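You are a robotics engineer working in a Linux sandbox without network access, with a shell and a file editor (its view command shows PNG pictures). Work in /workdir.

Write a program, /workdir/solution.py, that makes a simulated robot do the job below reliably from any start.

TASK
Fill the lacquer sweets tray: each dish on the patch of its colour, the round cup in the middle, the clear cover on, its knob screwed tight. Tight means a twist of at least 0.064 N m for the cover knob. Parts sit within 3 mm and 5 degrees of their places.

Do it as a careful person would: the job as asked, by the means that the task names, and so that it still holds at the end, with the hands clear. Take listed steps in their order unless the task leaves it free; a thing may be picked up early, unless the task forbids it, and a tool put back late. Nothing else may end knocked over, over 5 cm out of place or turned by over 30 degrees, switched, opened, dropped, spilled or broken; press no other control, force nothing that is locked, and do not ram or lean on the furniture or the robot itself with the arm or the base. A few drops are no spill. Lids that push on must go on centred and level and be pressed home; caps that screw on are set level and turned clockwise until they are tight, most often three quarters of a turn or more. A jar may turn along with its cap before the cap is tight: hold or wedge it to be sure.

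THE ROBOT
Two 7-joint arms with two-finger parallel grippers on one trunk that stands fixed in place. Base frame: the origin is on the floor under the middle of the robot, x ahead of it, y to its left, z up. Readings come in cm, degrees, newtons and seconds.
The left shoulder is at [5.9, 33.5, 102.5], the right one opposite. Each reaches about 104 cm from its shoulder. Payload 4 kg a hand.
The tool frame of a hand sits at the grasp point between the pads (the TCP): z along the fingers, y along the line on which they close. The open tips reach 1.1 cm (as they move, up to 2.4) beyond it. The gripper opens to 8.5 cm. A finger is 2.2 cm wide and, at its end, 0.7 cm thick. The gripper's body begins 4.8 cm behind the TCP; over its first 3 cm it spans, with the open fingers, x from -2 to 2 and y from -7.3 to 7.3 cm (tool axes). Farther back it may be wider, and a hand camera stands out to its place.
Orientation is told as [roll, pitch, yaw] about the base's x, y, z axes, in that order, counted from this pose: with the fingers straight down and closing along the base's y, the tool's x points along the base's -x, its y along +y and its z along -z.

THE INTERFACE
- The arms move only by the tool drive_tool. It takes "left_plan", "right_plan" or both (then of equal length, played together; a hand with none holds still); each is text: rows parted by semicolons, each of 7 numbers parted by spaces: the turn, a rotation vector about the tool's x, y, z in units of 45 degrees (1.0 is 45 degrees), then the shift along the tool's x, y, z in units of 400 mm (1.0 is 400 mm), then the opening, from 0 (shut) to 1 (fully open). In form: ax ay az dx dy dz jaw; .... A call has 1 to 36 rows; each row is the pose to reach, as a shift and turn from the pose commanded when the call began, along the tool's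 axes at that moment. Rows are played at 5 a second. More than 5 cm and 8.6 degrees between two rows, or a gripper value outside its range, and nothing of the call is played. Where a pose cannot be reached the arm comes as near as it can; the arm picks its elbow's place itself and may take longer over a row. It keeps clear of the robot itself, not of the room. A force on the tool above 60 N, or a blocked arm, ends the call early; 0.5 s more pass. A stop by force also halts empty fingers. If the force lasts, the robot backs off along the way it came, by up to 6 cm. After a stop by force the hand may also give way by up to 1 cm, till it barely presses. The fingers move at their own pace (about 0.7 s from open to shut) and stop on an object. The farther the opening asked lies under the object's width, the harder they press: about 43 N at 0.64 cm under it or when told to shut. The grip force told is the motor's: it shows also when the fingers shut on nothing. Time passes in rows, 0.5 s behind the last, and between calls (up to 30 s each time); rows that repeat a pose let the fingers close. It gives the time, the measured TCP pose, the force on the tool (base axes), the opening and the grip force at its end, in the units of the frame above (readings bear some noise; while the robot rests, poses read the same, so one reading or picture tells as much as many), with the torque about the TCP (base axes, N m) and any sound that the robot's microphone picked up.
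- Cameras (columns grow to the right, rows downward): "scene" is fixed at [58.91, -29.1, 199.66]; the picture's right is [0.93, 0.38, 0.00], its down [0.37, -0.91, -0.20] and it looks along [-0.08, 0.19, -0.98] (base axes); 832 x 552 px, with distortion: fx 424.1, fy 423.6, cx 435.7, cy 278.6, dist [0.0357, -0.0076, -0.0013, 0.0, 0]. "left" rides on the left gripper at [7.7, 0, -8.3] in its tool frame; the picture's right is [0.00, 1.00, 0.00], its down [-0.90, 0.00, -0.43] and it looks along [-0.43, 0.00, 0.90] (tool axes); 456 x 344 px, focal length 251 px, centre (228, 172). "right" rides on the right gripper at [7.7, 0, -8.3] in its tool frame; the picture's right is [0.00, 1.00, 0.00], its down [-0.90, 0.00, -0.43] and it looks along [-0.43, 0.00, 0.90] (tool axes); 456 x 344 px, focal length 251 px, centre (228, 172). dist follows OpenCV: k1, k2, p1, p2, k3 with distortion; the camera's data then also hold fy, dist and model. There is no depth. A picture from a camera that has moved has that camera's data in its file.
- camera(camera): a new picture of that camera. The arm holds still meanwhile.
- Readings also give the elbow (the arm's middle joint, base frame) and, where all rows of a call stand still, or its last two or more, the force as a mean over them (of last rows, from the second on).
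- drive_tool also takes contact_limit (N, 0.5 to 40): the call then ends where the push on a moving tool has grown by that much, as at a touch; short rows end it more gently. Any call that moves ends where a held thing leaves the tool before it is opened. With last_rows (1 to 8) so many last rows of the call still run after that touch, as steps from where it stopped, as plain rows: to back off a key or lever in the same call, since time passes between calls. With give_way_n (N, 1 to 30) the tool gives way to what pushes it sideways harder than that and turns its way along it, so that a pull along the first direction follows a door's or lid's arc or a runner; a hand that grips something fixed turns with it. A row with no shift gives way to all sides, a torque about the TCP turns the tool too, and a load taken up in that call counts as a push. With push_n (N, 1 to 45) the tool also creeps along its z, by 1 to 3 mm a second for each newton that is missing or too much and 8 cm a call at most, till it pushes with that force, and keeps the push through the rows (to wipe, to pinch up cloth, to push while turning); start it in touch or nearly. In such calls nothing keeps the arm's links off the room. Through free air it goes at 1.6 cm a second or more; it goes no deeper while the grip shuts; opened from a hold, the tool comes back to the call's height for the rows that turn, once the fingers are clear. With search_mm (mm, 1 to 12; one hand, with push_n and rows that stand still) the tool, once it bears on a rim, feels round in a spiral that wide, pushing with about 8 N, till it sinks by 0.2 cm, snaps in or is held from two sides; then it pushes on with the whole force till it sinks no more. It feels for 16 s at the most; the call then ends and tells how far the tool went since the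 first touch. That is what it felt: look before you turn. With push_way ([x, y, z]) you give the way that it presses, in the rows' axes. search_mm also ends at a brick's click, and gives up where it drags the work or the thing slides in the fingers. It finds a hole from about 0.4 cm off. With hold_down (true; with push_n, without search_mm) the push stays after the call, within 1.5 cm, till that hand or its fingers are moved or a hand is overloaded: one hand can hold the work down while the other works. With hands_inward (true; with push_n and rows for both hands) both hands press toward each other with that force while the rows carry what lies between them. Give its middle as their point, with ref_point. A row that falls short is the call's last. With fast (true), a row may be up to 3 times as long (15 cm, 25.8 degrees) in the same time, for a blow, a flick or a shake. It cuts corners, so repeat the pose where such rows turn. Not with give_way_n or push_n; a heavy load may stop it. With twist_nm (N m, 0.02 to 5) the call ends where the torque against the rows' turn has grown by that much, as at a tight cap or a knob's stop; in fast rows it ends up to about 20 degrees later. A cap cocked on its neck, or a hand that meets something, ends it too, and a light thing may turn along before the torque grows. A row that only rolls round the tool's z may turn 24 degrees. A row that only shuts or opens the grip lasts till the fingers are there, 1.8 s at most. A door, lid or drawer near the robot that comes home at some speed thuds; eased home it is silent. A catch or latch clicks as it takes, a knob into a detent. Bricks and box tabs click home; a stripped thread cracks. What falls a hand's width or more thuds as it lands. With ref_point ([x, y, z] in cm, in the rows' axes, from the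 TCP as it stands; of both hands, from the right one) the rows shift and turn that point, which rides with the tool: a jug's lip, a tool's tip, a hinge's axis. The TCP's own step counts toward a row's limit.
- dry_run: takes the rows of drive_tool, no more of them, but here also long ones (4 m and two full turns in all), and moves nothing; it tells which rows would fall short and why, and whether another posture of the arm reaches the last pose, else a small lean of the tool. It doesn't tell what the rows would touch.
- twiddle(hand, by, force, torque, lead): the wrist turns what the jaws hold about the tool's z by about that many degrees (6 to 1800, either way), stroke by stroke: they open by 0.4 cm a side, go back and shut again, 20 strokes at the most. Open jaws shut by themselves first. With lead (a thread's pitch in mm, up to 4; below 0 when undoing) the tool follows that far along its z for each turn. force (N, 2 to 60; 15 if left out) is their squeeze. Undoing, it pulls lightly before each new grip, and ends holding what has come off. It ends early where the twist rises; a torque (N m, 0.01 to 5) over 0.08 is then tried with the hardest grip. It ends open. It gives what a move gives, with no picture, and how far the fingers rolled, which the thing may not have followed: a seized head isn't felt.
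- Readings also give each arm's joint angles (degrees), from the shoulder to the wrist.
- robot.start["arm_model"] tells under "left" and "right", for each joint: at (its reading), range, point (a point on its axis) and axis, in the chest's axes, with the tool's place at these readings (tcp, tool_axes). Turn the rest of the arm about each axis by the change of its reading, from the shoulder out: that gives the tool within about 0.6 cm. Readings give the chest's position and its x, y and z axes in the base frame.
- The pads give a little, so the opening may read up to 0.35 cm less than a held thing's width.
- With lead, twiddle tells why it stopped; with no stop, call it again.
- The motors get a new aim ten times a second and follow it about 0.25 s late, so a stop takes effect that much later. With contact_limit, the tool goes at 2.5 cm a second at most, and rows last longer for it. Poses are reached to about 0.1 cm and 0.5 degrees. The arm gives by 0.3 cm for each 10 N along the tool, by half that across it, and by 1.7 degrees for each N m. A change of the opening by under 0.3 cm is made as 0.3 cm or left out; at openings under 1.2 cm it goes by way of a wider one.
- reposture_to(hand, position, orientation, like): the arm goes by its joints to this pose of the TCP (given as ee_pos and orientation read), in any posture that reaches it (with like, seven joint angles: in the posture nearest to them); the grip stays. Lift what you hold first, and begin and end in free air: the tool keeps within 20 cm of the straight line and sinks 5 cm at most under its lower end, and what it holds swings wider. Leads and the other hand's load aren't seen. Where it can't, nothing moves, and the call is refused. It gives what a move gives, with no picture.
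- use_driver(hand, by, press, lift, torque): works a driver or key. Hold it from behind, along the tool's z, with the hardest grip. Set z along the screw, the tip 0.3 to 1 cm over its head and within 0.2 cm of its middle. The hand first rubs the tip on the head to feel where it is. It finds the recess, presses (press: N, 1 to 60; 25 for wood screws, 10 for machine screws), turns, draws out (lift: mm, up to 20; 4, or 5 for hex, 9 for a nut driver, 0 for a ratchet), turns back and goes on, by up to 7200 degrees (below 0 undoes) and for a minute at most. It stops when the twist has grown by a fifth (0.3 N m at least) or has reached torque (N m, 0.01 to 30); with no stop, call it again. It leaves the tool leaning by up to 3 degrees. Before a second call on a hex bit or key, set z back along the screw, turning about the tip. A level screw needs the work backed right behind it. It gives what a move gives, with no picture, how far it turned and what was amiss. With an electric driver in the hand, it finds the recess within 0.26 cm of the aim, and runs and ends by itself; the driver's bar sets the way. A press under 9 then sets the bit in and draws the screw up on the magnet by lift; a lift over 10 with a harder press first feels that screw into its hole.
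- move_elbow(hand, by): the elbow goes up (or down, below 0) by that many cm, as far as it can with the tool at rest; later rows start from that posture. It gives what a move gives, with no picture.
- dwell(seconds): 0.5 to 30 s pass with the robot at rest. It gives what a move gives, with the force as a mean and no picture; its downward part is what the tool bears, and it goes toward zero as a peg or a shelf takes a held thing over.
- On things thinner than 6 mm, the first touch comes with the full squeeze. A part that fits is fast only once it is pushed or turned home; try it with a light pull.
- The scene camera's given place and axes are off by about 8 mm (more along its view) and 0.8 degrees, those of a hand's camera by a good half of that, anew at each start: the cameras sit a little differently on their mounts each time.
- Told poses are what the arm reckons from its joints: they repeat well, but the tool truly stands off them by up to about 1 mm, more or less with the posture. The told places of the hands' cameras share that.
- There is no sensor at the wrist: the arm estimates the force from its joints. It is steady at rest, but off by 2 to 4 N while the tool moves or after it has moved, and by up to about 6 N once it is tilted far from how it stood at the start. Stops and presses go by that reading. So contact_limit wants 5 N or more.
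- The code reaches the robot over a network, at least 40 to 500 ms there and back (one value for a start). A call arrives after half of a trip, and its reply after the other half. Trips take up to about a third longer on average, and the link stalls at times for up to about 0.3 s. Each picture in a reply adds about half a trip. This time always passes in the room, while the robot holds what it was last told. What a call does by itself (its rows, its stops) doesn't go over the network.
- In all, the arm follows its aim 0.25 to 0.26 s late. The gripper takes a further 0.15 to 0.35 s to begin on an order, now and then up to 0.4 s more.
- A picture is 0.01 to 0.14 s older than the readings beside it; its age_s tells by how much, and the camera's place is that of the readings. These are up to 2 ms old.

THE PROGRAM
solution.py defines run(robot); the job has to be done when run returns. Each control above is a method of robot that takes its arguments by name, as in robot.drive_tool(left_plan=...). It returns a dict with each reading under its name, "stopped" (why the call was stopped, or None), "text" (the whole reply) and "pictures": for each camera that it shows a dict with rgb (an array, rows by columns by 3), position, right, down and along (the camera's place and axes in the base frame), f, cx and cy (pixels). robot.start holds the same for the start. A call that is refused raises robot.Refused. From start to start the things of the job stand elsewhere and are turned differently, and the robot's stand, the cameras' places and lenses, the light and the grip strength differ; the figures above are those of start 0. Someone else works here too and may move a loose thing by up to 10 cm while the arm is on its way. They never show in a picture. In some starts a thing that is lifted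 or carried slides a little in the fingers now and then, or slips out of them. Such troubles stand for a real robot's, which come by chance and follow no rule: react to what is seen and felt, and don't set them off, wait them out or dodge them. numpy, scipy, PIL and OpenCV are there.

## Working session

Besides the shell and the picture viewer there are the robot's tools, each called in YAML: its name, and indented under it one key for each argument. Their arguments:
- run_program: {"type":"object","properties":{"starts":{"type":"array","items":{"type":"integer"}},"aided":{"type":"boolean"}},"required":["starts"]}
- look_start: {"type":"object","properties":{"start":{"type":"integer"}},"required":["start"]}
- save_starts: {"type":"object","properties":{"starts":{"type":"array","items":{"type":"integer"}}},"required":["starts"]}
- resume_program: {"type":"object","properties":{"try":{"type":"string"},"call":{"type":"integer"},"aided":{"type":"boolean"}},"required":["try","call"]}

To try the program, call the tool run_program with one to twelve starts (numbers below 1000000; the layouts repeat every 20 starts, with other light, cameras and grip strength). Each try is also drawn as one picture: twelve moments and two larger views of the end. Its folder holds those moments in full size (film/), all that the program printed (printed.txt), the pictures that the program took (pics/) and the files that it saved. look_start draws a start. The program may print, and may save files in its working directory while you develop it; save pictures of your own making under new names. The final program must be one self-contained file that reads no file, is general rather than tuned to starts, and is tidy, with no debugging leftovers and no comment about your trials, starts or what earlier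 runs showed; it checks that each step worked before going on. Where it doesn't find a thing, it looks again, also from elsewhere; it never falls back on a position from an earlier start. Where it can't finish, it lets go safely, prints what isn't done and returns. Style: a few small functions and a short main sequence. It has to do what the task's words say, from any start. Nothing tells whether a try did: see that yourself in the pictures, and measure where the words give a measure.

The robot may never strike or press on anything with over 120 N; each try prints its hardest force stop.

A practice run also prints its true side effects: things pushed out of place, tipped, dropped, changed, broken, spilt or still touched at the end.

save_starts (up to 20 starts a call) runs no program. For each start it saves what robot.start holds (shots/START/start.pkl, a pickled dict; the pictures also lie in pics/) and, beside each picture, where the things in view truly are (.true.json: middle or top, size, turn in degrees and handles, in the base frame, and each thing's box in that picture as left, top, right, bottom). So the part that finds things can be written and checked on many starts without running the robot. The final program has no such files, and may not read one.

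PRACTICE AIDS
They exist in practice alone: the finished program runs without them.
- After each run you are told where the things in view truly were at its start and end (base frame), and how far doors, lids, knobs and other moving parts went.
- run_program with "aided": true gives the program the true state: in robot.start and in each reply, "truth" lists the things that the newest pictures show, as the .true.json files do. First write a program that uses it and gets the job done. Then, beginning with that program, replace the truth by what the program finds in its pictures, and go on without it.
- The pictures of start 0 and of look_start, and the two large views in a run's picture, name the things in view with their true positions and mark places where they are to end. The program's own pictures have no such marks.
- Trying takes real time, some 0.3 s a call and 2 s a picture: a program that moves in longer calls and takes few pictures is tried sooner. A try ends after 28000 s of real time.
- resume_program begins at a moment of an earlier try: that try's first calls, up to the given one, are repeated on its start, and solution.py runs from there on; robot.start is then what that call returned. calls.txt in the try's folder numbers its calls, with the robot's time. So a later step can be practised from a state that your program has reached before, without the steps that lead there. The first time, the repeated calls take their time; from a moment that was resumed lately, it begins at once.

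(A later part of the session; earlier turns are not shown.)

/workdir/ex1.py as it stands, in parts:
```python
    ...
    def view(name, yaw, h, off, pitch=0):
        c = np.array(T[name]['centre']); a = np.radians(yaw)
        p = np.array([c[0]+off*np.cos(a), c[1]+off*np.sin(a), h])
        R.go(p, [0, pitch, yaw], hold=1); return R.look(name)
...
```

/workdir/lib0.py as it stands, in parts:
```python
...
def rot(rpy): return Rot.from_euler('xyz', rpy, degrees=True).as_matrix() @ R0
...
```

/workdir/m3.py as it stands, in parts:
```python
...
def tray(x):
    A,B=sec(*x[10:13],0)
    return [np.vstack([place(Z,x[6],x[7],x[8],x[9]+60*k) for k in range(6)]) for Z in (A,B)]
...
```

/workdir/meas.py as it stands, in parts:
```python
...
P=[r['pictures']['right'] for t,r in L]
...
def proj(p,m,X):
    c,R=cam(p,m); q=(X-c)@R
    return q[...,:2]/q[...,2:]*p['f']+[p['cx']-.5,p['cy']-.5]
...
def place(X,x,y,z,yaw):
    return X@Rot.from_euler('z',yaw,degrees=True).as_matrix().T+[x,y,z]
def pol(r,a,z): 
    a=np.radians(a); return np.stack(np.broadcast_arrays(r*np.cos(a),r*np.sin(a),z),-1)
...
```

resume_program:
  try: "008_start5"
  call: 84
  aided: true

```text
start 5: the program ran to its end; ended at 221 s after 36 calls; force stops 0; side effects: sw cover is still touched; sw knob is still touched; picture: runs/009_start5/film.png
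truly, at the start (base frame, cm): lacquer sweets tray middle [57.9, 1.5, 83.0], turned -88.0 degrees; red sweets dish middle [62.3, 19.5, 83.5], turned 46.0 degrees; yellow sweets dish middle [53.4, 38.5, 83.5], turned 50.0 degrees; green sweets dish middle [69.6, -18.5, 83.5], turned -94.0 degrees; pink sweets dish middle [49.9, 18.3, 83.5], turned -5.0 degrees; blue sweets dish middle [72.0, 29.8, 83.5], turned 90.0 degrees; purple sweets dish middle [58.7, -16.4, 83.5], turned 159.0 degrees; round sweets cup middle [60.4, -25.7, 84.2], turned -73.0 degrees; clear tray cover middle [55.5, -42.8, 85.0], turned -159.0 degrees; cover knob middle [52.9, -25.4, 83.5], turned 178.0 degrees; pestle middle [78.0, 15.0, 90.0], turned -90.0 degrees
truly, at the end (base frame, cm): lacquer sweets tray middle [57.9, 1.5, 83.0], turned -88.0 degrees; red sweets dish middle [62.3, 19.5, 83.5], turned 46.0 degrees; yellow sweets dish middle [53.4, 38.5, 83.5], turned 50.0 degrees; green sweets dish middle [69.6, -18.5, 83.5], turned -94.0 degrees; pink sweets dish middle [49.9, 18.3, 83.5], turned -5.0 degrees; blue sweets dish middle [72.0, 29.8, 83.5], turned 90.0 degrees; purple sweets dish middle [58.7, -16.4, 83.5], turned 159.0 degrees; round sweets cup middle [60.4, -25.7, 84.2], turned -73.0 degrees; clear tray cover middle [55.8, -42.7, 85.0], turned 153.0 degrees; cover knob middle [55.8, -42.7, 88.8], turned -121.0 degrees; lime middle [78.0, -47.0, 84.0], turned -80.0 degrees; sponge middle [80.0, -38.0, 83.6]; kumquat middle [86.0, -47.0, 83.4], turned -93.0 degrees; perilla bunch middle [82.2, -23.5, 83.6], turned -90.0 degrees; mint bunch middle [82.2, -17.0, 83.6], turned -90.0 degrees; pestle middle [78.0, 15.0, 90.0], turned -90.0 degrees
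>> [55.47, -42.95, 90.73] 146.3 F 2.5 T 0.09 2.88  [] [(168.0, 85.0), (-49.0, 88.8)]
>> [55.48, -42.84, 90.65] -39.5 F 24.7 T 0.04 2.88  [] [(168.0, 85.0), (-54.0, 88.8)]
>> [55.48, -42.84, 90.64] -45.9 F 26.3 T 0.13 2.88  [] [(168.0, 85.0), (-61.0, 88.8)]
>> [55.47, -42.84, 90.64] -51.5 F 24.4 T 0.12 2.88  [] [(168.0, 85.0), (-66.0, 88.8)]
>> [55.47, -42.85, 90.63] -57.5 F 25.5 T 0.09 2.88  [] [(168.0, 85.0), (-72.0, 88.8)]
>> [55.47, -42.85, 90.63] -63.9 F 24.4 T 0.0 2.88  [] [(168.0, 85.0), (-79.0, 88.8)]
>> [55.46, -42.86, 90.62] -69.4 F 25.0 T 0.06 2.88  [] [(168.0, 85.0), (-84.0, 88.8)]
>> [55.46, -42.86, 90.62] -75.5 F 24.7 T 0.06 2.88  [] [(168.0, 85.0), (-90.0, 88.8)]
>> [55.46, -42.86, 90.61] -81.6 F 25.2 T 0.02 2.88  [] [(168.0, 85.0), (-96.0, 88.8)]
>> [55.45, -42.86, 90.61] -87.5 F 25.2 T -0.03 2.88  [] [(168.0, 85.0), (-102.0, 88.8)]
>> [55.45, -42.84, 90.6] -92.8 F 24.6 T 0.45 2.88  [] [(168.0, 85.0), (-106.0, 88.8)]
>> [55.6, -42.76, 90.47] -98.6 F 25.3 T 0.75 2.92  [] [(166.0, 85.0), (-109.0, 88.8)]
>> [55.6, -42.76, 90.38] -104.6 F 24.1 T 0.72 2.95  [] [(166.0, 85.0), (-109.0, 88.8)]
>> [55.61, -42.76, 90.25] -110.8 F 23.7 T 0.49 2.95  [] [(166.0, 85.0), (-109.0, 88.8)]
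>> [55.62, -42.73, 90.16] -116.9 F 24.6 T 0.37 2.95  [] [(166.0, 85.0), (-109.0, 88.8)]
>> [55.63, -42.74, 90.05] -123.1 F 23.6 T 0.56 2.88  [] [(166.0, 85.0), (-109.0, 88.8)]
>> [55.63, -42.74, 89.97] -128.2 F 23.9 T 0.92 2.92  [] [(166.0, 85.0), (-109.0, 88.8)]
>> [55.66, -42.71, 89.87] -134.7 F 23.6 T 0.77 2.95  [] [(166.0, 85.0), (-109.0, 88.8)]
>> [55.65, -42.71, 89.76] -141.0 F 24.4 T 0.48 2.95  [] [(166.0, 85.0), (-109.0, 88.8)]
>> [55.66, -42.71, 89.64] -147.1 F 23.8 T 0.4 2.92  [] [(166.0, 85.0), (-109.0, 88.8)]
>> [55.7, -42.7, 89.54] -153.0 F 25.4 T 0.46 2.88  [] [(166.0, 85.0), (-109.0, 88.8)]
>> [55.69, -42.71, 89.49] -158.3 F 23.3 T 0.76 2.92  [] [(166.0, 85.0), (-109.0, 88.8)]
>> [55.73, -42.72, 89.36] -164.6 F 23.6 T 0.5 2.95  [] [(166.0, 85.0), (-109.0, 88.8)]
>> [55.83, -42.71, 89.36] -170.4 F 24.8 T 0.68 2.95  [] [(163.0, 85.0), (-111.0, 88.8)]
>> [55.84, -42.64, 89.35] -176.3 F 23.5 T 0.89 2.95  [] [(159.0, 85.0), (-115.0, 88.8)]
>> [55.8, -42.7, 89.33] 177.8 F 24.7 T 0.84 2.95  [] [(157.0, 85.0), (-118.0, 88.8)]
>> [55.78, -42.7, 89.33] 171.6 F 24.3 T 0.76 2.92  [] [(153.0, 85.0), (-121.0, 88.8)]
```

```bash
cd /workdir; cat > col.py <<'EOF'
import pickle,json,numpy as np,cv2
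from meas import proj,place,pol,cam,L,P
from lib0 import rot
import re
np.set_printoptions(suppress=True,linewidth=170,precision=2)
# nominal mount
lines=[l for l in open('runs/003_start5/printed.txt') if l.startswith('right go')]
M=[]
for l,p in zip(lines,P):
    a,b=re.findall(r'\[([^\]]*)\]',l.split('->')[1])[:2]; t=np.array(eval(a)); R=rot(eval(b))
    M.append(np.r_[R.T@(p['position']-t), R.T@p['along'], R.T@p['right']])
print(np.round(np.mean(M,0)*100,2),np.std(M,0)*100)
def wb(rgb):
    im=rgb.astype(np.float32); mx=im.max(2); sat=1-im.min(2)/(mx+1)
    k=(sat<.3)&(mx>.5*np.percentile(mx,95)); w=np.median(im[k],0); return im/w,w
S={}
for s in range(20):
    st=pickle.load(open(f'shots/{s}/start.pkl','rb'))
    for c in ('left','right'):
        p=st['pictures'][c]; im,w=wb(p['rgb']); hsv=cv2.cvtColor(im,cv2.COLOR_RGB2HSV); S.setdefault('white',[]).append(w)
        for t in json.load(open(f'shots/{s}/pics/000_{c}.true.json'))['things']:
            b=t['box']
            if b[3]>220 or b[0]<3 or b[2]>452: continue
            if 'tray' in t['name'] and 'lacq' in t['name']:
                for k,n in enumerate(['red','yellow','green','pink','blue','purple']):
                    uv=proj(p,np.zeros(6),place(pol(5.9,90+60*k,0)[None],*t['centre'][:2],82.85,t['yaw']))[0].astype(int)
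                    S.setdefault('patch '+n,[]).append(np.median(hsv[uv[1]-2:uv[1]+3,uv[0]-2:uv[0]+3].reshape(-1,3),0))
            elif 'dish' in t['name'] or 'knob' in t['name'] or 'cup' in t['name']:
                h0={'red':0,'yellow':48,'green':130,'pink':330,'blue':218,'purple':270,'cover':40,'round':12}.get(t['name'].split()[0])
                if h0 is None: continue
                x=hsv[b[1]:b[3],b[0]:b[2]].reshape(-1,3).copy(); x[:,0]=(x[:,0]-h0+180)%360-180+h0; x=x[(abs(x[:,0]-h0)<25)&(x[:,1]>.2)]
                if len(x)>20: S.setdefault(t['name'],[]).append(np.median(x,0))
        if c=='right':
            x=hsv[:40].reshape(-1,3); x=x[x[:,1]>.4]
            if len(x)>500: S.setdefault('floor',[]).append(np.median(x,0))
for k,v in S.items():
    v=np.array(v)
    if k=='patch red': v[:,0]=(v[:,0]+180)%360-180
    print(f'{k:20s}',len(v),np.median(v,0),v.min(0),v.max(0))
# finger outline in the tool frame
L5=pickle.load(open('runs/005_start5/log.pkl','rb')); m=np.load('m5b.npy')[:6]
from scipy.spatial.transform import Rotation as Rot
def tool_pts(p,X):
    R=np.array([p['right'],p['down'],p['along']]).T; a=np.radians(25.5)
    Mr=np.array([[0,1,0],[-np.cos(a),0,-np.sin(a)],[-np.sin(a),0,np.cos(a)]]).T
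    return (X-[7.7,0,-8.3])@Mr@R.T+p['position']
ims=[]
for p,w in ((P[16],8.53),(L5[1][1]['pictures']['right'],4.72),(L5[5][1]['pictures']['right'],2.88)):
    e=np.sqrt(5.71**2-(w/2-.49)**2)-3.2; im=cv2.resize(p['rgb'][172:,:,::-1],None,fx=2.5,fy=2.5)
    for sg in(-1,1):
      for box in ([(1.1,0,0),(1.1,.8,0),(1.1,1.4,-2),(1.1,0,-4),(1.1,1.6,-4)],[(1.5,1,-3.),(1.5,3,-4),(2,4.5,-7),(2,-.5,-7),(1.5,0,-4)]):
        X=np.array([[sx*x,sg*(w/2+y),e+z] for x,y,z in box for sx in(-1,1)])
        uv=(proj(p,m,tool_pts(p,X))-[0,172]+.5)*2.5
        cv2.polylines(im,[cv2.convexHull(uv.astype(np.int32))],True,(0,255,255))
    ims.append(im)
cv2.imwrite('v/a.png',np.vstack(ims))
EOF
python3 col.py
```

```text
[ 764.82   -2.88 -835.31  -43.      0.09   90.28    0.15  100.     -0.03] [3.05 4.25 2.39 0.06 0.1  0.03 0.06 0.   0.11]Traceback (most recent call last):
  File "/workdir/col.py", line 22, in <module>
    b=t['box']
      ~^^^^^^^
KeyError: 'box'
```

View /workdir/v/a.png

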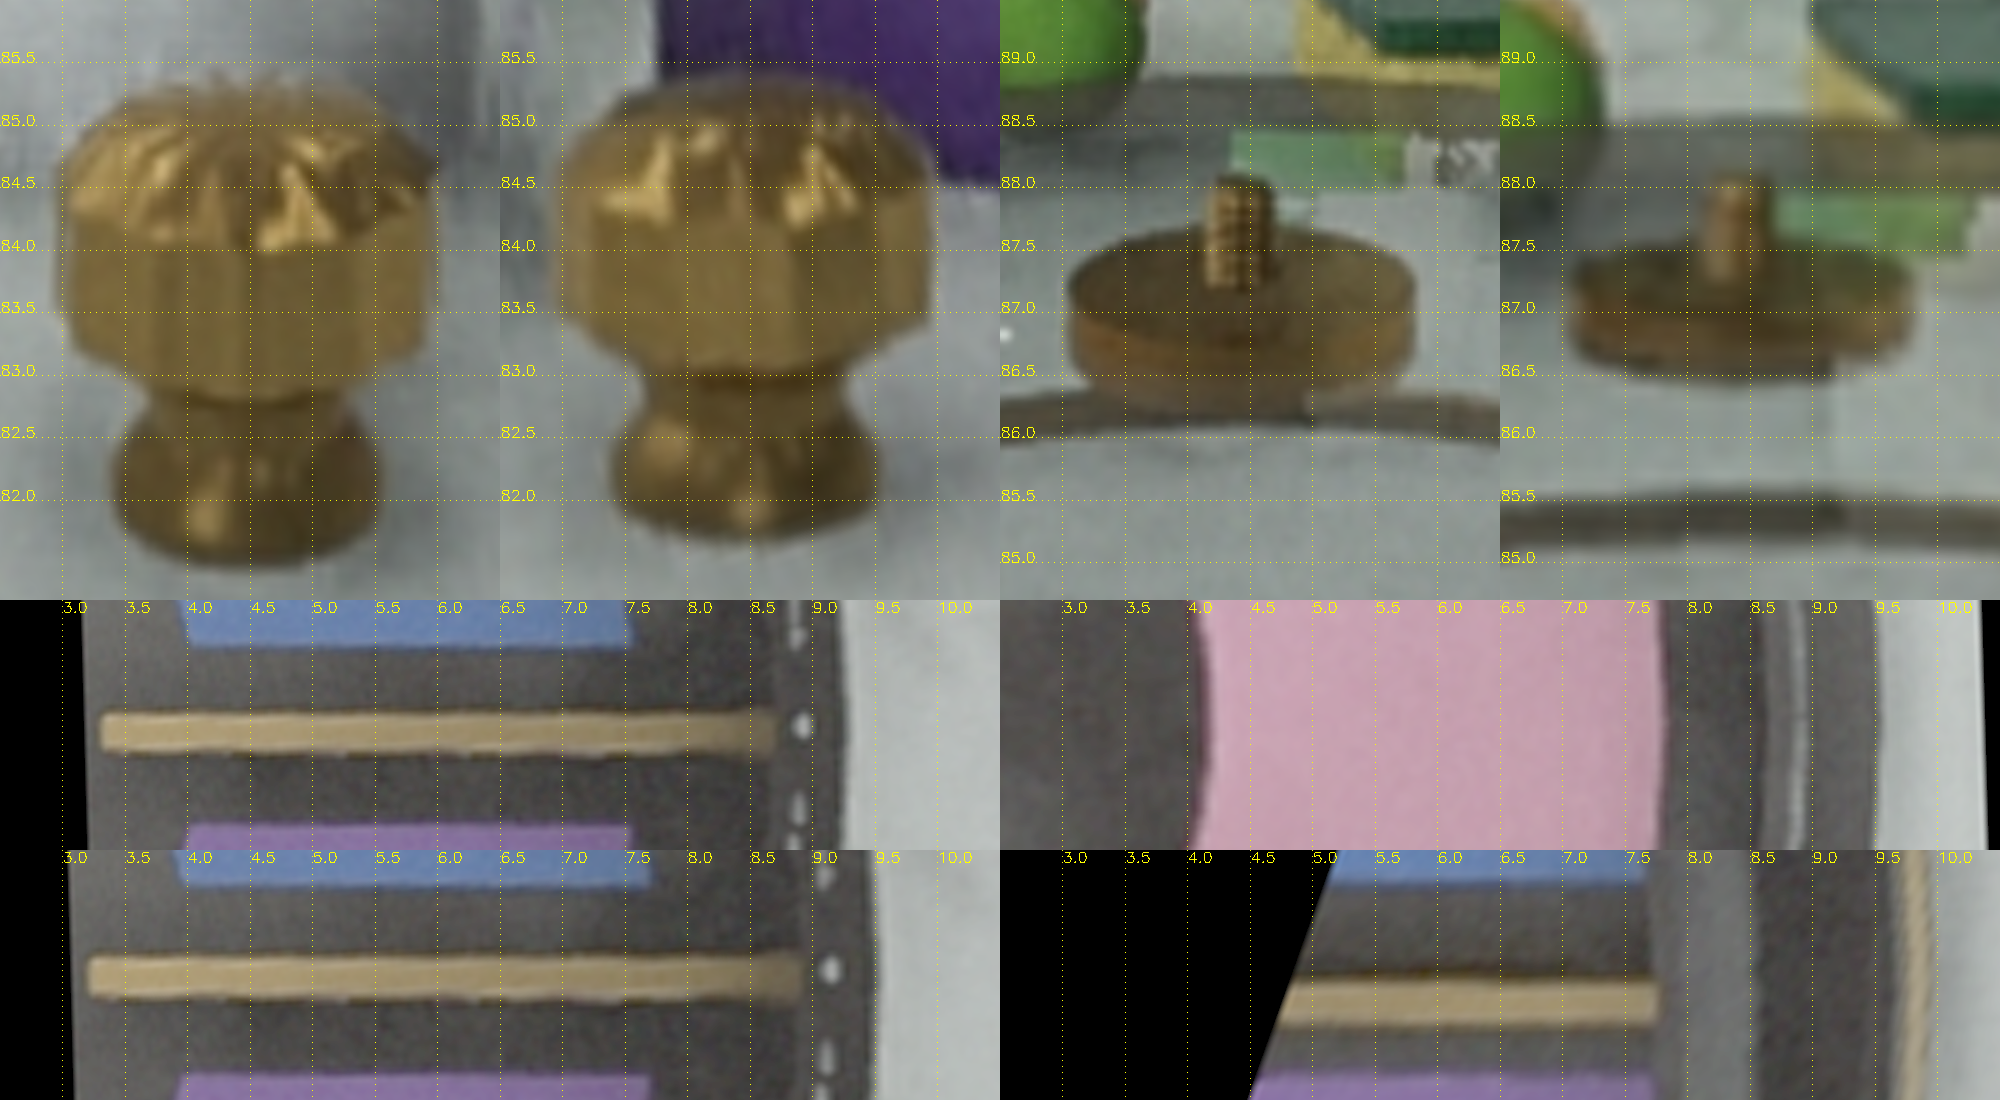

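```bash
cd /workdir; sed -i "s/b=t\['box'\]/b=t.get('box',[0,0,999,999])/; s/\[7.7,0,-8.3\]/[7.65,0,-8.35]/" col.py; python3 col.py
```

```text
[ 764.82   -2.88 -835.31  -43.      0.09   90.28    0.15  100.     -0.03] [3.05 4.25 2.39 0.06 0.1  0.03 0.06 0.   0.11]
white                40 [161.5 165.5 159.5] [134. 141. 140.] [225. 227. 228.]
yellow sweets dish   17 [42.61  0.48  0.81] [41.24  0.45  0.76] [43.4   0.56  0.89]
pink sweets dish     20 [338.61   0.28   0.92] [336.26   0.23   0.68] [342.87   0.35   1.05]
cover knob           20 [35.77  0.5   0.64] [35.18  0.45  0.55] [37.19  0.52  0.74]
purple sweets dish   22 [267.92   0.33   0.62] [263.92   0.26   0.49] [275.41   0.39   0.67]
floor                16 [33.75  0.54  0.77] [15.6   0.51  0.4 ] [35.4   0.58  0.91]
patch red            19 [1.37 0.69 0.95] [0.24 0.65 0.87] [2.12 0.72 0.99]
patch yellow         19 [47.61  0.69  1.15] [46.7   0.66  1.08] [48.98  0.7   1.21]
patch green          19 [127.66   0.47   0.71] [125.99   0.45   0.64] [129.02   0.49   0.75]
patch pink           19 [334.3    0.35   1.13] [333.17   0.31   1.06] [335.88   0.36   1.19]
patch blue           19 [222.2    0.64   0.9 ] [220.99   0.61   0.82] [223.35   0.68   0.97]
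patch purple         19 [267.43   0.52   0.82] [266.24   0.5    0.75] [268.49   0.55   0.89]
red sweets dish      10 [1.3  0.63 0.46] [0.46 0.61 0.43] [1.7  0.65 0.53]
green sweets dish    13 [122.94   0.29   0.6 ] [116.14   0.25   0.44] [126.71   0.31   0.66]
round sweets cup     11 [15.04  0.54  0.37] [14.32  0.52  0.34] [15.42  0.57  0.4 ]
blue sweets dish     8 [224.6    0.42   0.61] [223.84   0.39   0.56] [225.83   0.5    0.69]
```

View /workdir/v/a.png

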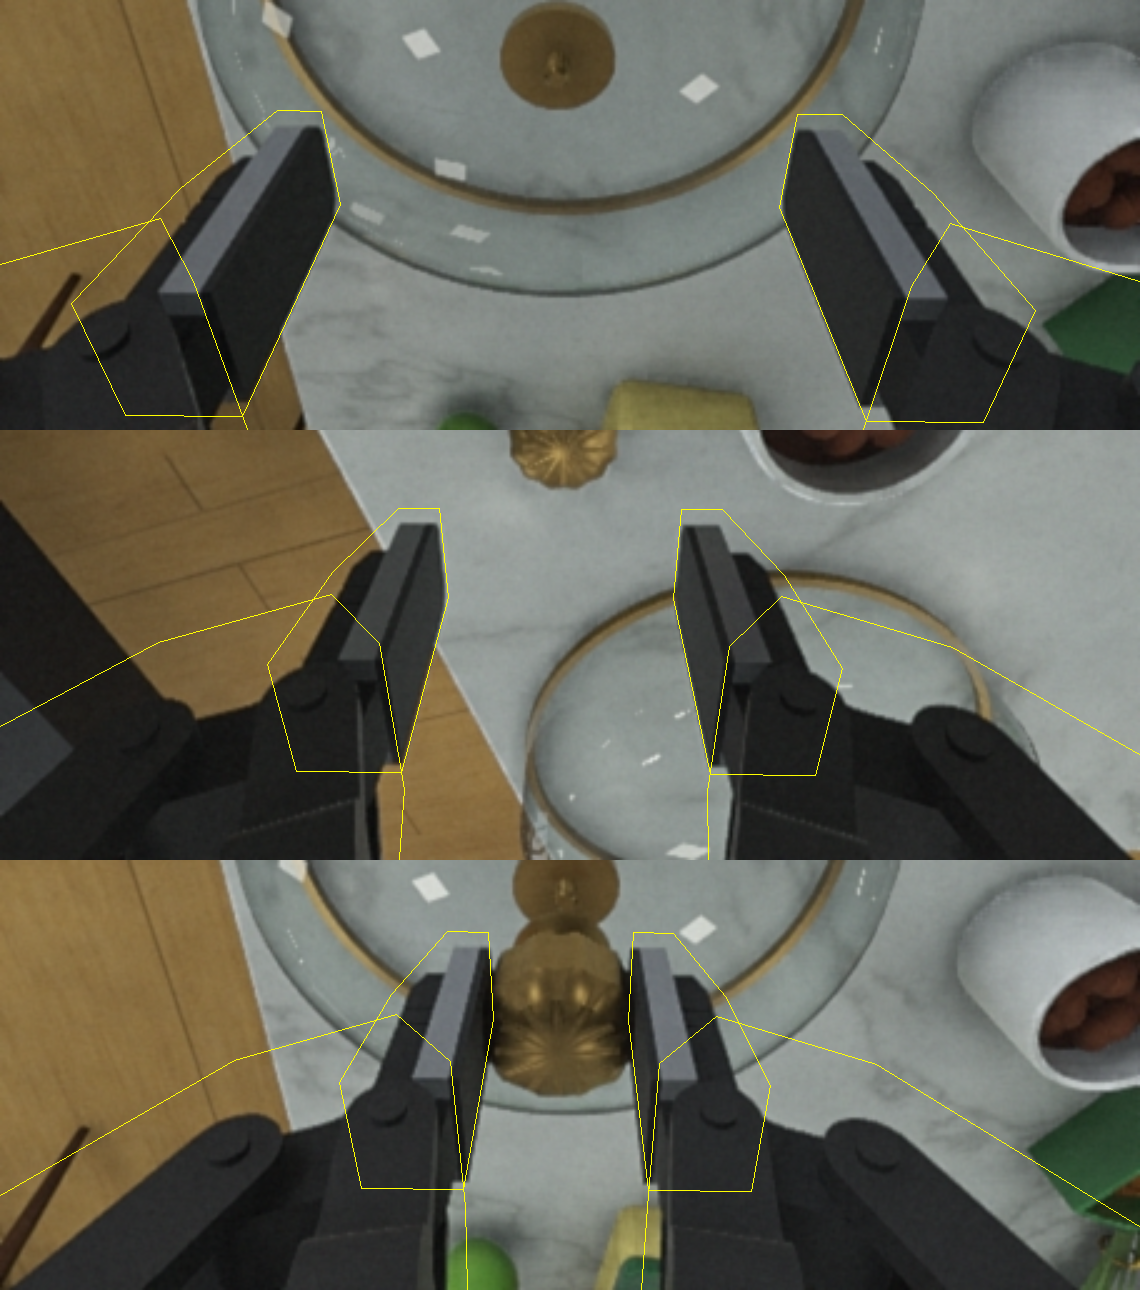

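```bash
mkdir -p /workdir/src; cd /workdir; df -h . | tail -1; cat > src/a_geometry.py <<'EOF'
"""Fill the lacquer sweets tray, put its cover on and screw the knob tight.

Each hand calibrates its camera on the tray. Parts are found by fitting their outlines to the hand
cameras' pictures: before each grip, in the hand, and again after they are set down.
Lengths are in cm and angles in degrees. A pose is a 4x4 matrix; a thing's origin is under its middle.
"""
import itertools
from collections import namedtuple

import cv2
import numpy as np
from numpy.linalg import inv, norm
from scipy import ndimage
from scipy.optimize import least_squares
from scipy.spatial.transform import Rotation

TABLE = 82.0        # height of the table top
FLOOR = 0.8         # the tray's floor, and the ledge that bears the cover, over the table
BOSS = 5.27         # the brass disc that bears the knob, over the cover's foot
STUD = 6.0          # the tip of the threaded stud, over the cover's foot
MID = 5.83          # from the tray's middle to the middle of a dish
PATCHES = ('red', 'yellow', 'green', 'pink', 'blue', 'purple')      # anticlockwise round the tray
COLOURS = {         # hue, its spread, and chroma, with the table taken as white
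    'red': (1, 12, .55), 'yellow': (46, 9, .65), 'green': (127, 28, .30), 'pink': (336, 16, .35),
    'blue': (222, 18, .48), 'purple': (268, 20, .38), 'brass': (36, 12, .30), 'date': (13, 14, .18)}


class Trouble(Exception):
    """A step cannot be done."""


# ---------------------------------------------------------------- poses

DOWN = np.diag([-1., 1, -1, 1])     # the tool's axes with the fingers straight down


def frame(shift=(0, 0, 0), turn=(0, 0, 0)):
    pose = np.eye(4)
    pose[:3, :3] = cv2.Rodrigues(np.radians(np.array(turn, float)))[0]
    pose[:3, 3] = shift
    return pose


def upright(x, y, z, yaw=0.):
    return frame((x, y, z), (0, 0, yaw))


def apply(pose, points):
    return np.asarray(points) @ pose[:3, :3].T + pose[:3, 3]


def yaw_of(pose):
    return np.degrees(np.arctan2(pose[1, 0] - pose[0, 1], pose[0, 0] + pose[1, 1]))


def tilt_of(pose):
    return np.degrees(np.arccos(np.clip(pose[2, 2], -1, 1)))


def wrap(angle):
    return (angle + 180) % 360 - 180


def unit(vectors):
    return vectors / norm(vectors, axis=-1, keepdims=True)


# ---------------------------------------------------------------- shapes

# Points on an outline, with the colour on their left. An edge shows only while the wall under or
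# over it faces the camera by a cosine between low and high.
Edges = namedtuple('Edges', 'at along colour low high')
RIM, FOOT, PAINTED = (-1, .05), (.25, 1), (-1, 1)


def arc(radius, start=0, end=360, count=48):
    angles = np.radians(np.linspace(start, end, count + 1))
    return radius * np.c_[np.cos(angles), np.sin(angles)]


def sector(inner, outer, gap):
    """The four sides of a sixth of a ring, set in by gap from the dividing lines."""
    near, far = (30 - np.degrees(np.arcsin(gap / radius)) for radius in (inner, outer))
    back, front = arc(outer, -far, far, 22), arc(inner, near, -near, 8)
    sides = [back, np.linspace(back[-1], front[0], 17), front, np.linspace(front[-1], back[0], 17)]
    return [side[1:-1] - (MID, 0) for side in sides]


def outline(lines, height, colour, facing, hole=False):
    lines = [line[::-1] if hole else line for line in lines]
    at = np.vstack([(line[1:] + line[:-1]) / 2 for line in lines])
    along = unit(np.vstack([np.diff(line, axis=0) for line in lines]))
    full = lambda value: np.full(len(at), value)
    return Edges(np.c_[at, full(height)], np.c_[along, full(0)], full(colour), *map(full, facing))


def join(*parts):
    return Edges(*map(np.concatenate, zip(*parts)))


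def moved(edges, pose):
    return edges._replace(at=apply(pose, edges.at), along=edges.along @ pose[:3, :3].T)


def only(edges, chosen):
    return Edges(*(column[chosen] for column in edges))


def prism(points, low, high):
    return np.vstack([np.c_[points, np.full(len(points), z)] for z in (low, high)])


class Thing:
    """edges: what is fitted; key: the height of the edges searched for; hull: what it hides;
    width and grip: where the pads hold it, and their tips' height over its foot; seat: its place in the tray."""

    def __init__(self, name, edges, key, hull, width=None, grip=None, seat=None, is_round=True):
        self.name, self.edges, self.key, self.hull = name, edges, key, hull
        self.width, self.grip, self.seat, self.is_round = width, grip, seat, is_round
        self.radius, self.height = norm(edges.at[:, :2], axis=1).max(), hull[:, 2].max()
        self.pose, self.score, self.placed = None, 0., False


def seat_of(colour):
    return upright(0, 0, FLOOR, 60 * PATCHES.index(colour)) @ upright(MID, 0, 0)


def make_dish(colour):
    outer, inner = sector(3.11, 8.55, .26), sector(3.40, 8.26, .55)
    edges = join(outline(outer, 3., colour, RIM), outline(inner, 3., colour, RIM, hole=True),
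                 outline(outer, 0., colour, FOOT))
    return Thing(colour + ' dish', edges, 3., prism(np.vstack(outer) * 1.07, 0, 3.), 5.44, 1.6, seat_of(colour), False)


def make_cup():
    edges = join(outline([arc(2.88)], 4.4, 'white', RIM), outline([arc(2.57)], 4.4, 'date', FOOT),
                 outline([arc(2.57)], 4.4, 'white', (.1, 1), hole=True))
    return Thing('cup', edges, 4.4, prism(arc(2.9), 0, 4.4), 5.8, 3.25, upright(0, 0, FLOOR))


def make_knob():
    edges = join(outline([arc(1.46)], 2.5, 'brass', RIM), outline([arc(1.46)], 1.3, 'brass', (.05, .45)),
                 outline([arc(1.07)], .1, 'brass', (.42, 1)))
    return Thing('knob', edges, 2.5, prism(arc(1.5), .8, 3.1), 2.95, 1.1)


def make_cover():
    outer, inner, disc = [arc(9.42, count=96)], [arc(9.17, count=96)], [arc(1.39)]
    edges = join(outline(outer, .45, 'brass', RIM), outline(outer, 0., 'brass', (.05, 1)),
                 outline(inner, .1, 'brass', (.05, 1), hole=True), outline(inner, .3, 'brass', RIM, hole=True),
                 outline(disc, BOSS, 'brass', RIM), outline(disc, 4.85, 'brass', (.05, 1)))
    return Thing('cover', edges, .25, prism(arc(1.4), 4.8, STUD), 2.95, BOSS + 1.3, upright(0, 0, FLOOR))


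def tray_edges(dishes):
    """The tray's outline, its bare patches, and the rims of the dishes that are in it."""
    parts = [outline([arc(9.68, count=96)], .75, 'black', (-.4, .15)), outline([arc(9.03, count=96)], 1.93, 'black', (-1, -.6)),
             outline([arc(9.68, count=96)], .05, 'black', (.45, 1))]
    for colour, dish in zip(PATCHES, dishes):
        patch = outline(sector(3.96, 7.8, .77), .05, colour, PAINTED)
        parts.append(moved(only(dish.edges, dish.edges.at[:, 2] > 1) if dish.placed else patch, dish.seat))
    return join(*parts)


def make_tray(dishes):
    return Thing('tray', tray_edges(dishes), FLOOR, prism(arc(9.1), 0, 2.), is_round=False)
EOF
cat > src/b_vision.py <<'EOF'


# ---------------------------------------------------------------- seeing

CAMERA = frame((7.65, 0, -8.35), (0, -25.5, 0)) @ frame(turn=(0, 0, 90))     # a hand's camera in its tool frame
FLAT = (9, 9, 0, 0, 0, 90)          # how freely a fit may shift and turn a thing that stands on a known level
LOOSE = (9, 9, 1.5, 15, 15, 90)     # ... and one that may lie anyhow


def tip_length(width):
    """How far the finger tips reach beyond the TCP at this opening."""
    return np.sqrt(5.71 ** 2 - (width / 2 - .49) ** 2) - 3.25


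def finger_hulls(width):
    pad = [(1.1, 0, 0), (1.1, .8, 0), (1.1, 1.4, -2), (1.1, 0, -4), (1.1, 1.6, -4)]
    link = [(1.5, 1, -3.6), (1.5, 3, -4.6), (2, 4.5, -7.2), (2, -.5, -7), (1.5, 0, -4)]
    return [np.array([(front * x, side * (width / 2 + y), tip_length(width) + z) for x, y, z in part for front in (-1, 1)])
            for part in (pad, link) for side in (-1, 1)]


def sample(image, spots):
    spots = spots.astype(np.float32)
    return cv2.remap(image, spots[..., 0], spots[..., 1], cv2.INTER_LINEAR)


class View:
    """A picture from a hand's camera, white-balanced on the table."""

    def __init__(self, picture, width, mount):
        rgb = cv2.GaussianBlur(picture['rgb'].astype(np.float32), (0, 0), .6)
        bright = rgb.max(axis=2)
        pale = (rgb.min(axis=2) > .7 * bright) & (bright > .5 * np.percentile(bright, 95))
        self.rgb = rgb / (np.median(rgb[pale], axis=0) if pale.any() else np.float32(160))
        self.hue, saturation, self.value = cv2.split(cv2.cvtColor(self.rgb, cv2.COLOR_RGB2HSV))
        self.chroma = saturation * self.value
        axes = Rotation.from_matrix(np.array([picture['right'], picture['down'], picture['along']]).T)
        self.told = frame(picture['position'], axes.as_rotvec(degrees=True))
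        self.tool = self.told @ inv(CAMERA)
        self.focal, self.centre = picture['f'], np.array([picture['cx'], picture['cy']]) - .5
        self.width, self.layers = width, {}
        self.set_mount(mount)

    def set_mount(self, mount):
        self.eye = self.told @ mount

    def project(self, points):
        local = (points - self.eye[:3, 3]) @ self.eye[:3, :3]
        return local[..., :2] / np.maximum(local[..., 2:], .5) * self.focal + self.centre

    def likeness(self, colour):
        """How strongly each pixel shows a colour: about 1 on it, 0 off it."""
        if colour not in self.layers:
            if colour == 'black':
                layer = np.clip(1.5 - 1.6 * self.value - 2 * self.chroma, 0, 1)
            elif colour == 'white':
                layer = np.clip(self.value - 2 * self.chroma, 0, 1.5) ** 3
            else:
                hue, spread, chroma = COLOURS[colour]
                strength = self.chroma / chroma
                layer = np.exp(-(wrap(self.hue - hue) / spread) ** 2) * np.clip(np.minimum(strength, 3.2 - 1.2 * strength), 0, 1.2)
            self.layers[colour] = layer.astype(np.float32)
        return self.layers[colour]

    def cover_heights(self, things):
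        """For each pixel, the height under which the fingers or these things may hide what is there."""
        heights = np.zeros(self.value.shape, np.float32)
        hulls = sorted((apply(thing.pose, thing.hull) for thing in things), key=lambda hull: hull[:, 2].max())
        tops = [hull[:, 2].max() - .4 for hull in hulls] + [999] * 4
        for hull, top in zip(hulls + [apply(self.tool, hull) for hull in finger_hulls(self.width)], tops):
            cv2.fillConvexPoly(heights, cv2.convexHull(self.project(hull).round().astype(np.int32)), float(top))
        heights[[0, -1]] = heights[:, [0, -1]] = 999
        return cv2.dilate(heights, np.ones((7, 7)))


def shows(edges, view, heights):
    """Which of these edges (in the base frame) face the camera, and which of those are in plain sight."""
    facing = (np.cross(edges.along, (0, 0, 1)) * unit(view.eye[:3, 3] - edges.at)).sum(axis=1)
    facing = (facing >= edges.low) & (facing <= edges.high)
    column, row = np.clip(view.project(edges.at).round(), 0, np.array(heights.shape[::-1]) - 1).astype(int).T
    return facing, facing & (edges.at[:, 2] > heights[row, column])


def match(edges, view, reach):
    """Search reach pixels across each edge for its step in colour: the spots, their normals, and which were found."""
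    spots = view.project(edges.at)
    normals = unit(view.project(edges.at + .01 * edges.along) - spots)[:, ::-1] * (-1, 1)
    steps = np.arange(-int(2 * reach) - 4, int(2 * reach) + 5) / 2
    scan = spots[:, None] + normals[:, None] * steps[:, None]
    rgb, like = sample(view.rgb, scan), np.zeros(scan.shape[:2], np.float32)
    for colour in np.unique(edges.colour):
        like[edges.colour == colour] = sample(view.likeness(colour), scan[edges.colour == colour])
    slope = norm(rgb[:, 5:-1] - rgb[:, 1:-5], axis=2)
    before, here, after = slope[:, :-2], slope[:, 1:-1], slope[:, 2:]
    inside, outside, steps = like[:, 1:-7], like[:, 7:-1], steps[4:-4]
    good = (here >= before) & (here > after) & (here > .04) & (inside > 1.25 * outside + .08)
    merit = good * np.sqrt(here * np.abs(inside - outside)) * np.exp(-(steps / reach) ** 2)
    best = np.arange(len(spots)), merit.argmax(axis=1)
    between = .25 * (before - after)[best] / np.minimum((before - 2 * here + after)[best], -1e-6)
    return spots + normals * (steps[best[1]] + np.clip(between, -.5, .5))[:, None], normals, good[best]


def fit(view, thing, start, heights, freedom=FLAT, reach=.5):
    """Fit a thing's edges to a view from a pose within reach cm: the pose, and the share of edges that agree."""
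    freedom = np.array(freedom, float) * (1, 1, 1, 1, 1, not thing.is_round)
    free, change = np.flatnonzero(freedom), np.zeros(6)
    posed = lambda change: start @ frame(change[:3], change[3:])
    pixels = view.focal / norm(start[:3, 3] - view.eye[:3, 3])
    for radius in np.geomspace(max(reach * pixels, 2.), 2., 7):
        facing, seen = shows(moved(thing.edges, posed(change)), view, heights)
        if seen.sum() < max(15, .25 * facing.sum()):
            return start, 0.
        edges = only(thing.edges, seen)
        spots, normals, found = match(moved(edges, posed(change)), view, radius)
        misses = lambda change: ((view.project(apply(posed(change), edges.at)) - spots) * normals).sum(axis=1)
        slopes = np.array([misses(change + .01 * np.eye(6)[k]) - misses(change) for k in free]).T / .01
        for _ in range(3):
            weighted = slopes.T * found / (1 + (misses(change) / (.25 * radius)) ** 2)
            stiffness = 2. / freedom[free] ** 2
            change[free] -= np.linalg.solve(weighted @ slopes + np.diag(stiffness), weighted @ misses(change) + stiffness * change[free])
    agree = found & (np.abs(misses(change)) < max(.9, .07 * pixels))
    groups = [agree[edges.colour == colour] for colour in np.unique(edges.colour)]
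    shares = [max(group.mean(), .03) for group in groups if len(group) >= 8] or [.03]
    return posed(change), np.exp(np.mean(np.log(shares))) * min(1, seen.sum() / facing.sum() + .4)


def guesses(view, thing, level, count=4, cell=.2):
    """The likeliest poses of a thing standing on a level: its outline matched against the view seen from above."""
    middle = view.eye[:3, 3] + view.eye[:3, 2] * (level - view.eye[2, 3]) / view.eye[2, 2]
    span = np.arange(-1, 1, cell / (view.eye[2, 3] - level)) * (view.eye[2, 3] - level)
    grid = np.stack(np.meshgrid(middle[0] + span, middle[1] + span, [level + thing.key], indexing='ij'), -1)[:, :, 0]
    edges = only(thing.edges, np.abs(thing.edges.at[:, 2] - thing.key) < .3)
    layers = {colour: cv2.GaussianBlur(sample(view.likeness(colour), view.project(grid)), (0, 0), .7) for colour in set(edges.colour)}
    half, peaks = int(thing.radius / cell) + 3, []
    for yaw in np.arange(0, 360, 360 if thing.is_round else 8):
        turned, response = moved(edges, upright(0, 0, 0, yaw)), 0
        for colour, layer in layers.items():
            part, kernel = only(turned, turned.colour == colour), np.zeros((2 * half + 1,) * 2, np.float32)
            for offset, weight in ((.12, 1), (-.3, -1)):
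                spots = (part.at + offset * np.cross((0, 0, 1), part.along))[:, :2] / cell + half
                np.add.at(kernel, tuple(spots.round().astype(int).T), weight)
            response = response + cv2.filter2D(layer, -1, kernel, borderType=cv2.BORDER_CONSTANT)
        tops = np.argwhere((response == cv2.dilate(response, np.ones((9, 9)))) & (response > max(.5 * response.max(), 3)))
        peaks += [(response[i, j], *grid[i, j, :2], yaw) for i, j in tops]
    chosen = []
    for _, x, y, yaw in sorted(peaks, reverse=True)[:200]:
        if all(np.hypot(x - a, y - b) > .8 or abs(wrap(yaw - c)) > 20 for a, b, c in chosen):
            chosen.append((x, y, yaw))
    return [upright(x, y, level, yaw) for x, y, yaw in chosen[:count]]
EOF
cat > t1.py <<'EOF'
import pickle,json,sys,time
exec(open('src/a_geometry.py').read()+open('src/b_vision.py').read())
np.set_printoptions(suppress=True,linewidth=170,precision=2)
dishes=[make_dish(c) for c in PATCHES]; TH=dict(zip([c+' sweets dish' for c in PATCHES],dishes))
TH.update({'lacquer sweets tray':make_tray(dishes),'round sweets cup':make_cup(),'clear tray cover':make_cover(),'cover knob':make_knob()})
def search(v,t,H):
    return max([fit(v,t,g,H) for g in guesses(v,t,TABLE)]+[(None,0)],key=lambda r:r[1])
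if __name__=='__main__':
  stat={}
  for s in map(int,sys.argv[1:]):
    st=pickle.load(open(f'shots/{s}/start.pkl','rb'))
    T={t['name']:t for c in ('scene','left','right') for t in json.load(open(f'shots/{s}/pics/000_{c}.true.json'))['things']}
    for c in ('left','right'):
        v=View(st['pictures'][c],8.5,np.eye(4)); H=v.cover_heights([])
        for n,t in TH.items():
            if n not in T: continue
            t0=time.time(); p,sc=search(v,t,H); tp=upright(*T[n]['centre'][:2],TABLE,T[n]['yaw']+90)
            f,se=shows(moved(t.edges,tp),v,H); vis=se.sum()/f.sum()
            ok=p is not None and norm(p[:2,3]-tp[:2,3])<1.5 and (t.is_round or abs(wrap(yaw_of(p)-yaw_of(tp)))<8)
            stat.setdefault(n,[]).append((ok,sc,vis,time.time()-t0))
            if (not ok and (sc>.45 or vis>.9)) or (ok and vis>.9 and sc<.55): print(s,c,n,'ok' if ok else 'WRONG',round(sc,2),'vis',round(vis,2),None if p is None else (p[:2,3],round(yaw_of(p))),tp[:2,3],round(yaw_of(tp)))
  for n,a in stat.items():
    a=np.array(a); g=a[(a[:,0]==1)&(a[:,2]>.9),1]; b=a[a[:,0]==0,1]
    print(f'{n:22s} right',len(g),'of',(a[:,2]>.9).sum(),np.percentile(g,[0,10,50]) if len(g) else '','wrong',np.percentile(b,[50,90,100]) if len(b) else '','time',a[:,3].mean().round(2))
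EOF
python3 t1.py $(seq 0 19)
```

```text
/dev/vda        252G  1.5G   80G   2% /
1 left red sweets dish ok 0.38 vis 1.0 (array([48.53, 25.66]), 6) [48.4 25.6] 5
1 left green sweets dish ok 0.34 vis 0.95 (array([50.8 , -8.66]), 18) [50.5 -9.5] 17
1 right lacquer sweets tray ok 0.41 vis 0.98 (array([46.02,  6.1 ]), 2) [46.   6.8] 2
2 right purple sweets dish ok 0.53 vis 1.0 (array([ 40.62, -22.75]), -46) [ 40.5 -22.6] -47
3 right red sweets dish ok 0.47 vis 1.0 (array([51.51, 19.63]), -13) [51.2 20. ] -16
3 right green sweets dish ok 0.45 vis 1.0 (array([ 53.1 , -16.44]), 70) [ 52.9 -16.6] 70
4 left yellow sweets dish WRONG 0.71 vis 0.79 (array([53.67, 43.86]), -74) [54.4 44.2] 155
5 left green sweets dish WRONG 0.6 vis 0.93 (array([ 71.1 , -19.96]), -5) [ 69.6 -18.5] -4
5 left purple sweets dish WRONG 0.93 vis 1.0 (array([ 59.59, -17.86]), -111) [ 58.7 -16.4] -111
6 right red sweets dish ok 0.51 vis 1.0 (array([65.75, 31.29]), 69) [66.6 32.5] 68
6 right pink sweets dish WRONG 0.69 vis 0.96 (array([51.44, 29.25]), -105) [52.5 30.4] -102
7 left lacquer sweets tray ok 0.53 vis 0.95 (array([56.51,  3.8 ]), 89) [55.9  4.1] 89
7 left round sweets cup WRONG 0.65 vis 0.63 (array([ 66.64, -23.07]), 0) [ 65.6 -21.9] -87
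8 left lacquer sweets tray ok 0.37 vis 1.0 (array([44.36,  2.91]), 4) [44.   2.2] 4
8 right green sweets dish ok 0.5 vis 1.0 (array([ 54.25, -14.82]), 72) [ 54.1 -14.8] 72
9 right clear tray cover ok 0.46 vis 1.0 (array([ 45.62, -47.86]), 0) [ 46.3 -47.9] -108
10 left cover knob WRONG 0.54 vis 0.0 (array([36.26, -3.43]), 0) [ 35.1 -14.1] -125
11 left red sweets dish ok 0.53 vis 1.0 (array([58.08, 15.41]), -10) [58.3 15.3] -10
11 left green sweets dish WRONG 0.55 vis 1.0 (array([ 57.93, -19.  ]), -165) [ 58.4 -19.3] 72
12 right green sweets dish ok 0.53 vis 1.0 (array([ 45.44, -16.21]), -29) [ 45.4 -16. ] -30
13 left red sweets dish ok 0.46 vis 1.0 (array([67.06, 25.94]), -168) [68.3 25.8] -168
13 right pink sweets dish ok 0.55 vis 1.0 (array([57.75, 23.2 ]), 23) [57.4 23.2] 25
14 left green sweets dish ok 0.5 vis 1.0 (array([ 48.21, -10.  ]), 12) [48.3 -8.6] 12
14 left lacquer sweets tray ok 0.52 vis 1.0 (array([44.72,  7.07]), 0) [45.  8.] 0
16 left red sweets dish ok 0.38 vis 1.0 (array([56.75, 22.69]), 113) [57.8 21.7] 113
16 right green sweets dish ok 0.52 vis 1.0 (array([ 50.19, -15.61]), -178) [ 49.9 -14.8] -179
17 right red sweets dish ok 0.46 vis 1.0 (array([52.65, 27.33]), -11) [52.9 28.6] -10
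18 left red sweets dish ok 0.52 vis 1.0 (array([64.94, 22.79]), 144) [64.8 22.7] 141
18 right green sweets dish ok 0.47 vis 1.0 (array([ 66.57, -15.6 ]), -62) [ 67.4 -15. ] -63
18 right round sweets cup ok 0.13 vis 1.0 (array([ 53.6 , -24.41]), 0) [ 54.3 -24.2] 100
red sweets dish        right 23 of 23 [0.38 0.46 0.64] wrong [0.21 0.3  0.32] time 0.31
yellow sweets dish     right 16 of 16 [0.55 0.61 0.72] wrong [0.24 0.28 0.71] time 0.31
green sweets dish      right 23 of 25 [0.34 0.48 0.63] wrong [0.3  0.56 0.6 ] time 0.31
pink sweets dish       right 20 of 21 [0.55 0.61 0.79] wrong [0.25 0.32 0.69] time 0.31
blue sweets dish       right 12 of 12 [0.55 0.64 0.94] wrong [0.29 0.37 0.41] time 0.31
purple sweets dish     right 24 of 25 [0.53 0.61 0.79] wrong [0.19 0.23 0.93] time 0.32
lacquer sweets tray    right 21 of 21 [0.37 0.52 0.83] wrong  time 1.52
round sweets cup       right 19 of 19 [0.13 0.71 0.77] wrong [0.25 0.35 0.65] time 0.04
clear tray cover       right 4 of 4 [0.46 0.54 0.75] wrong [0.15 0.21 0.24] time 0.03
cover knob             right 22 of 22 [0.67 0.83 0.96] wrong [0.24 0.32 0.54] time 0.02
```

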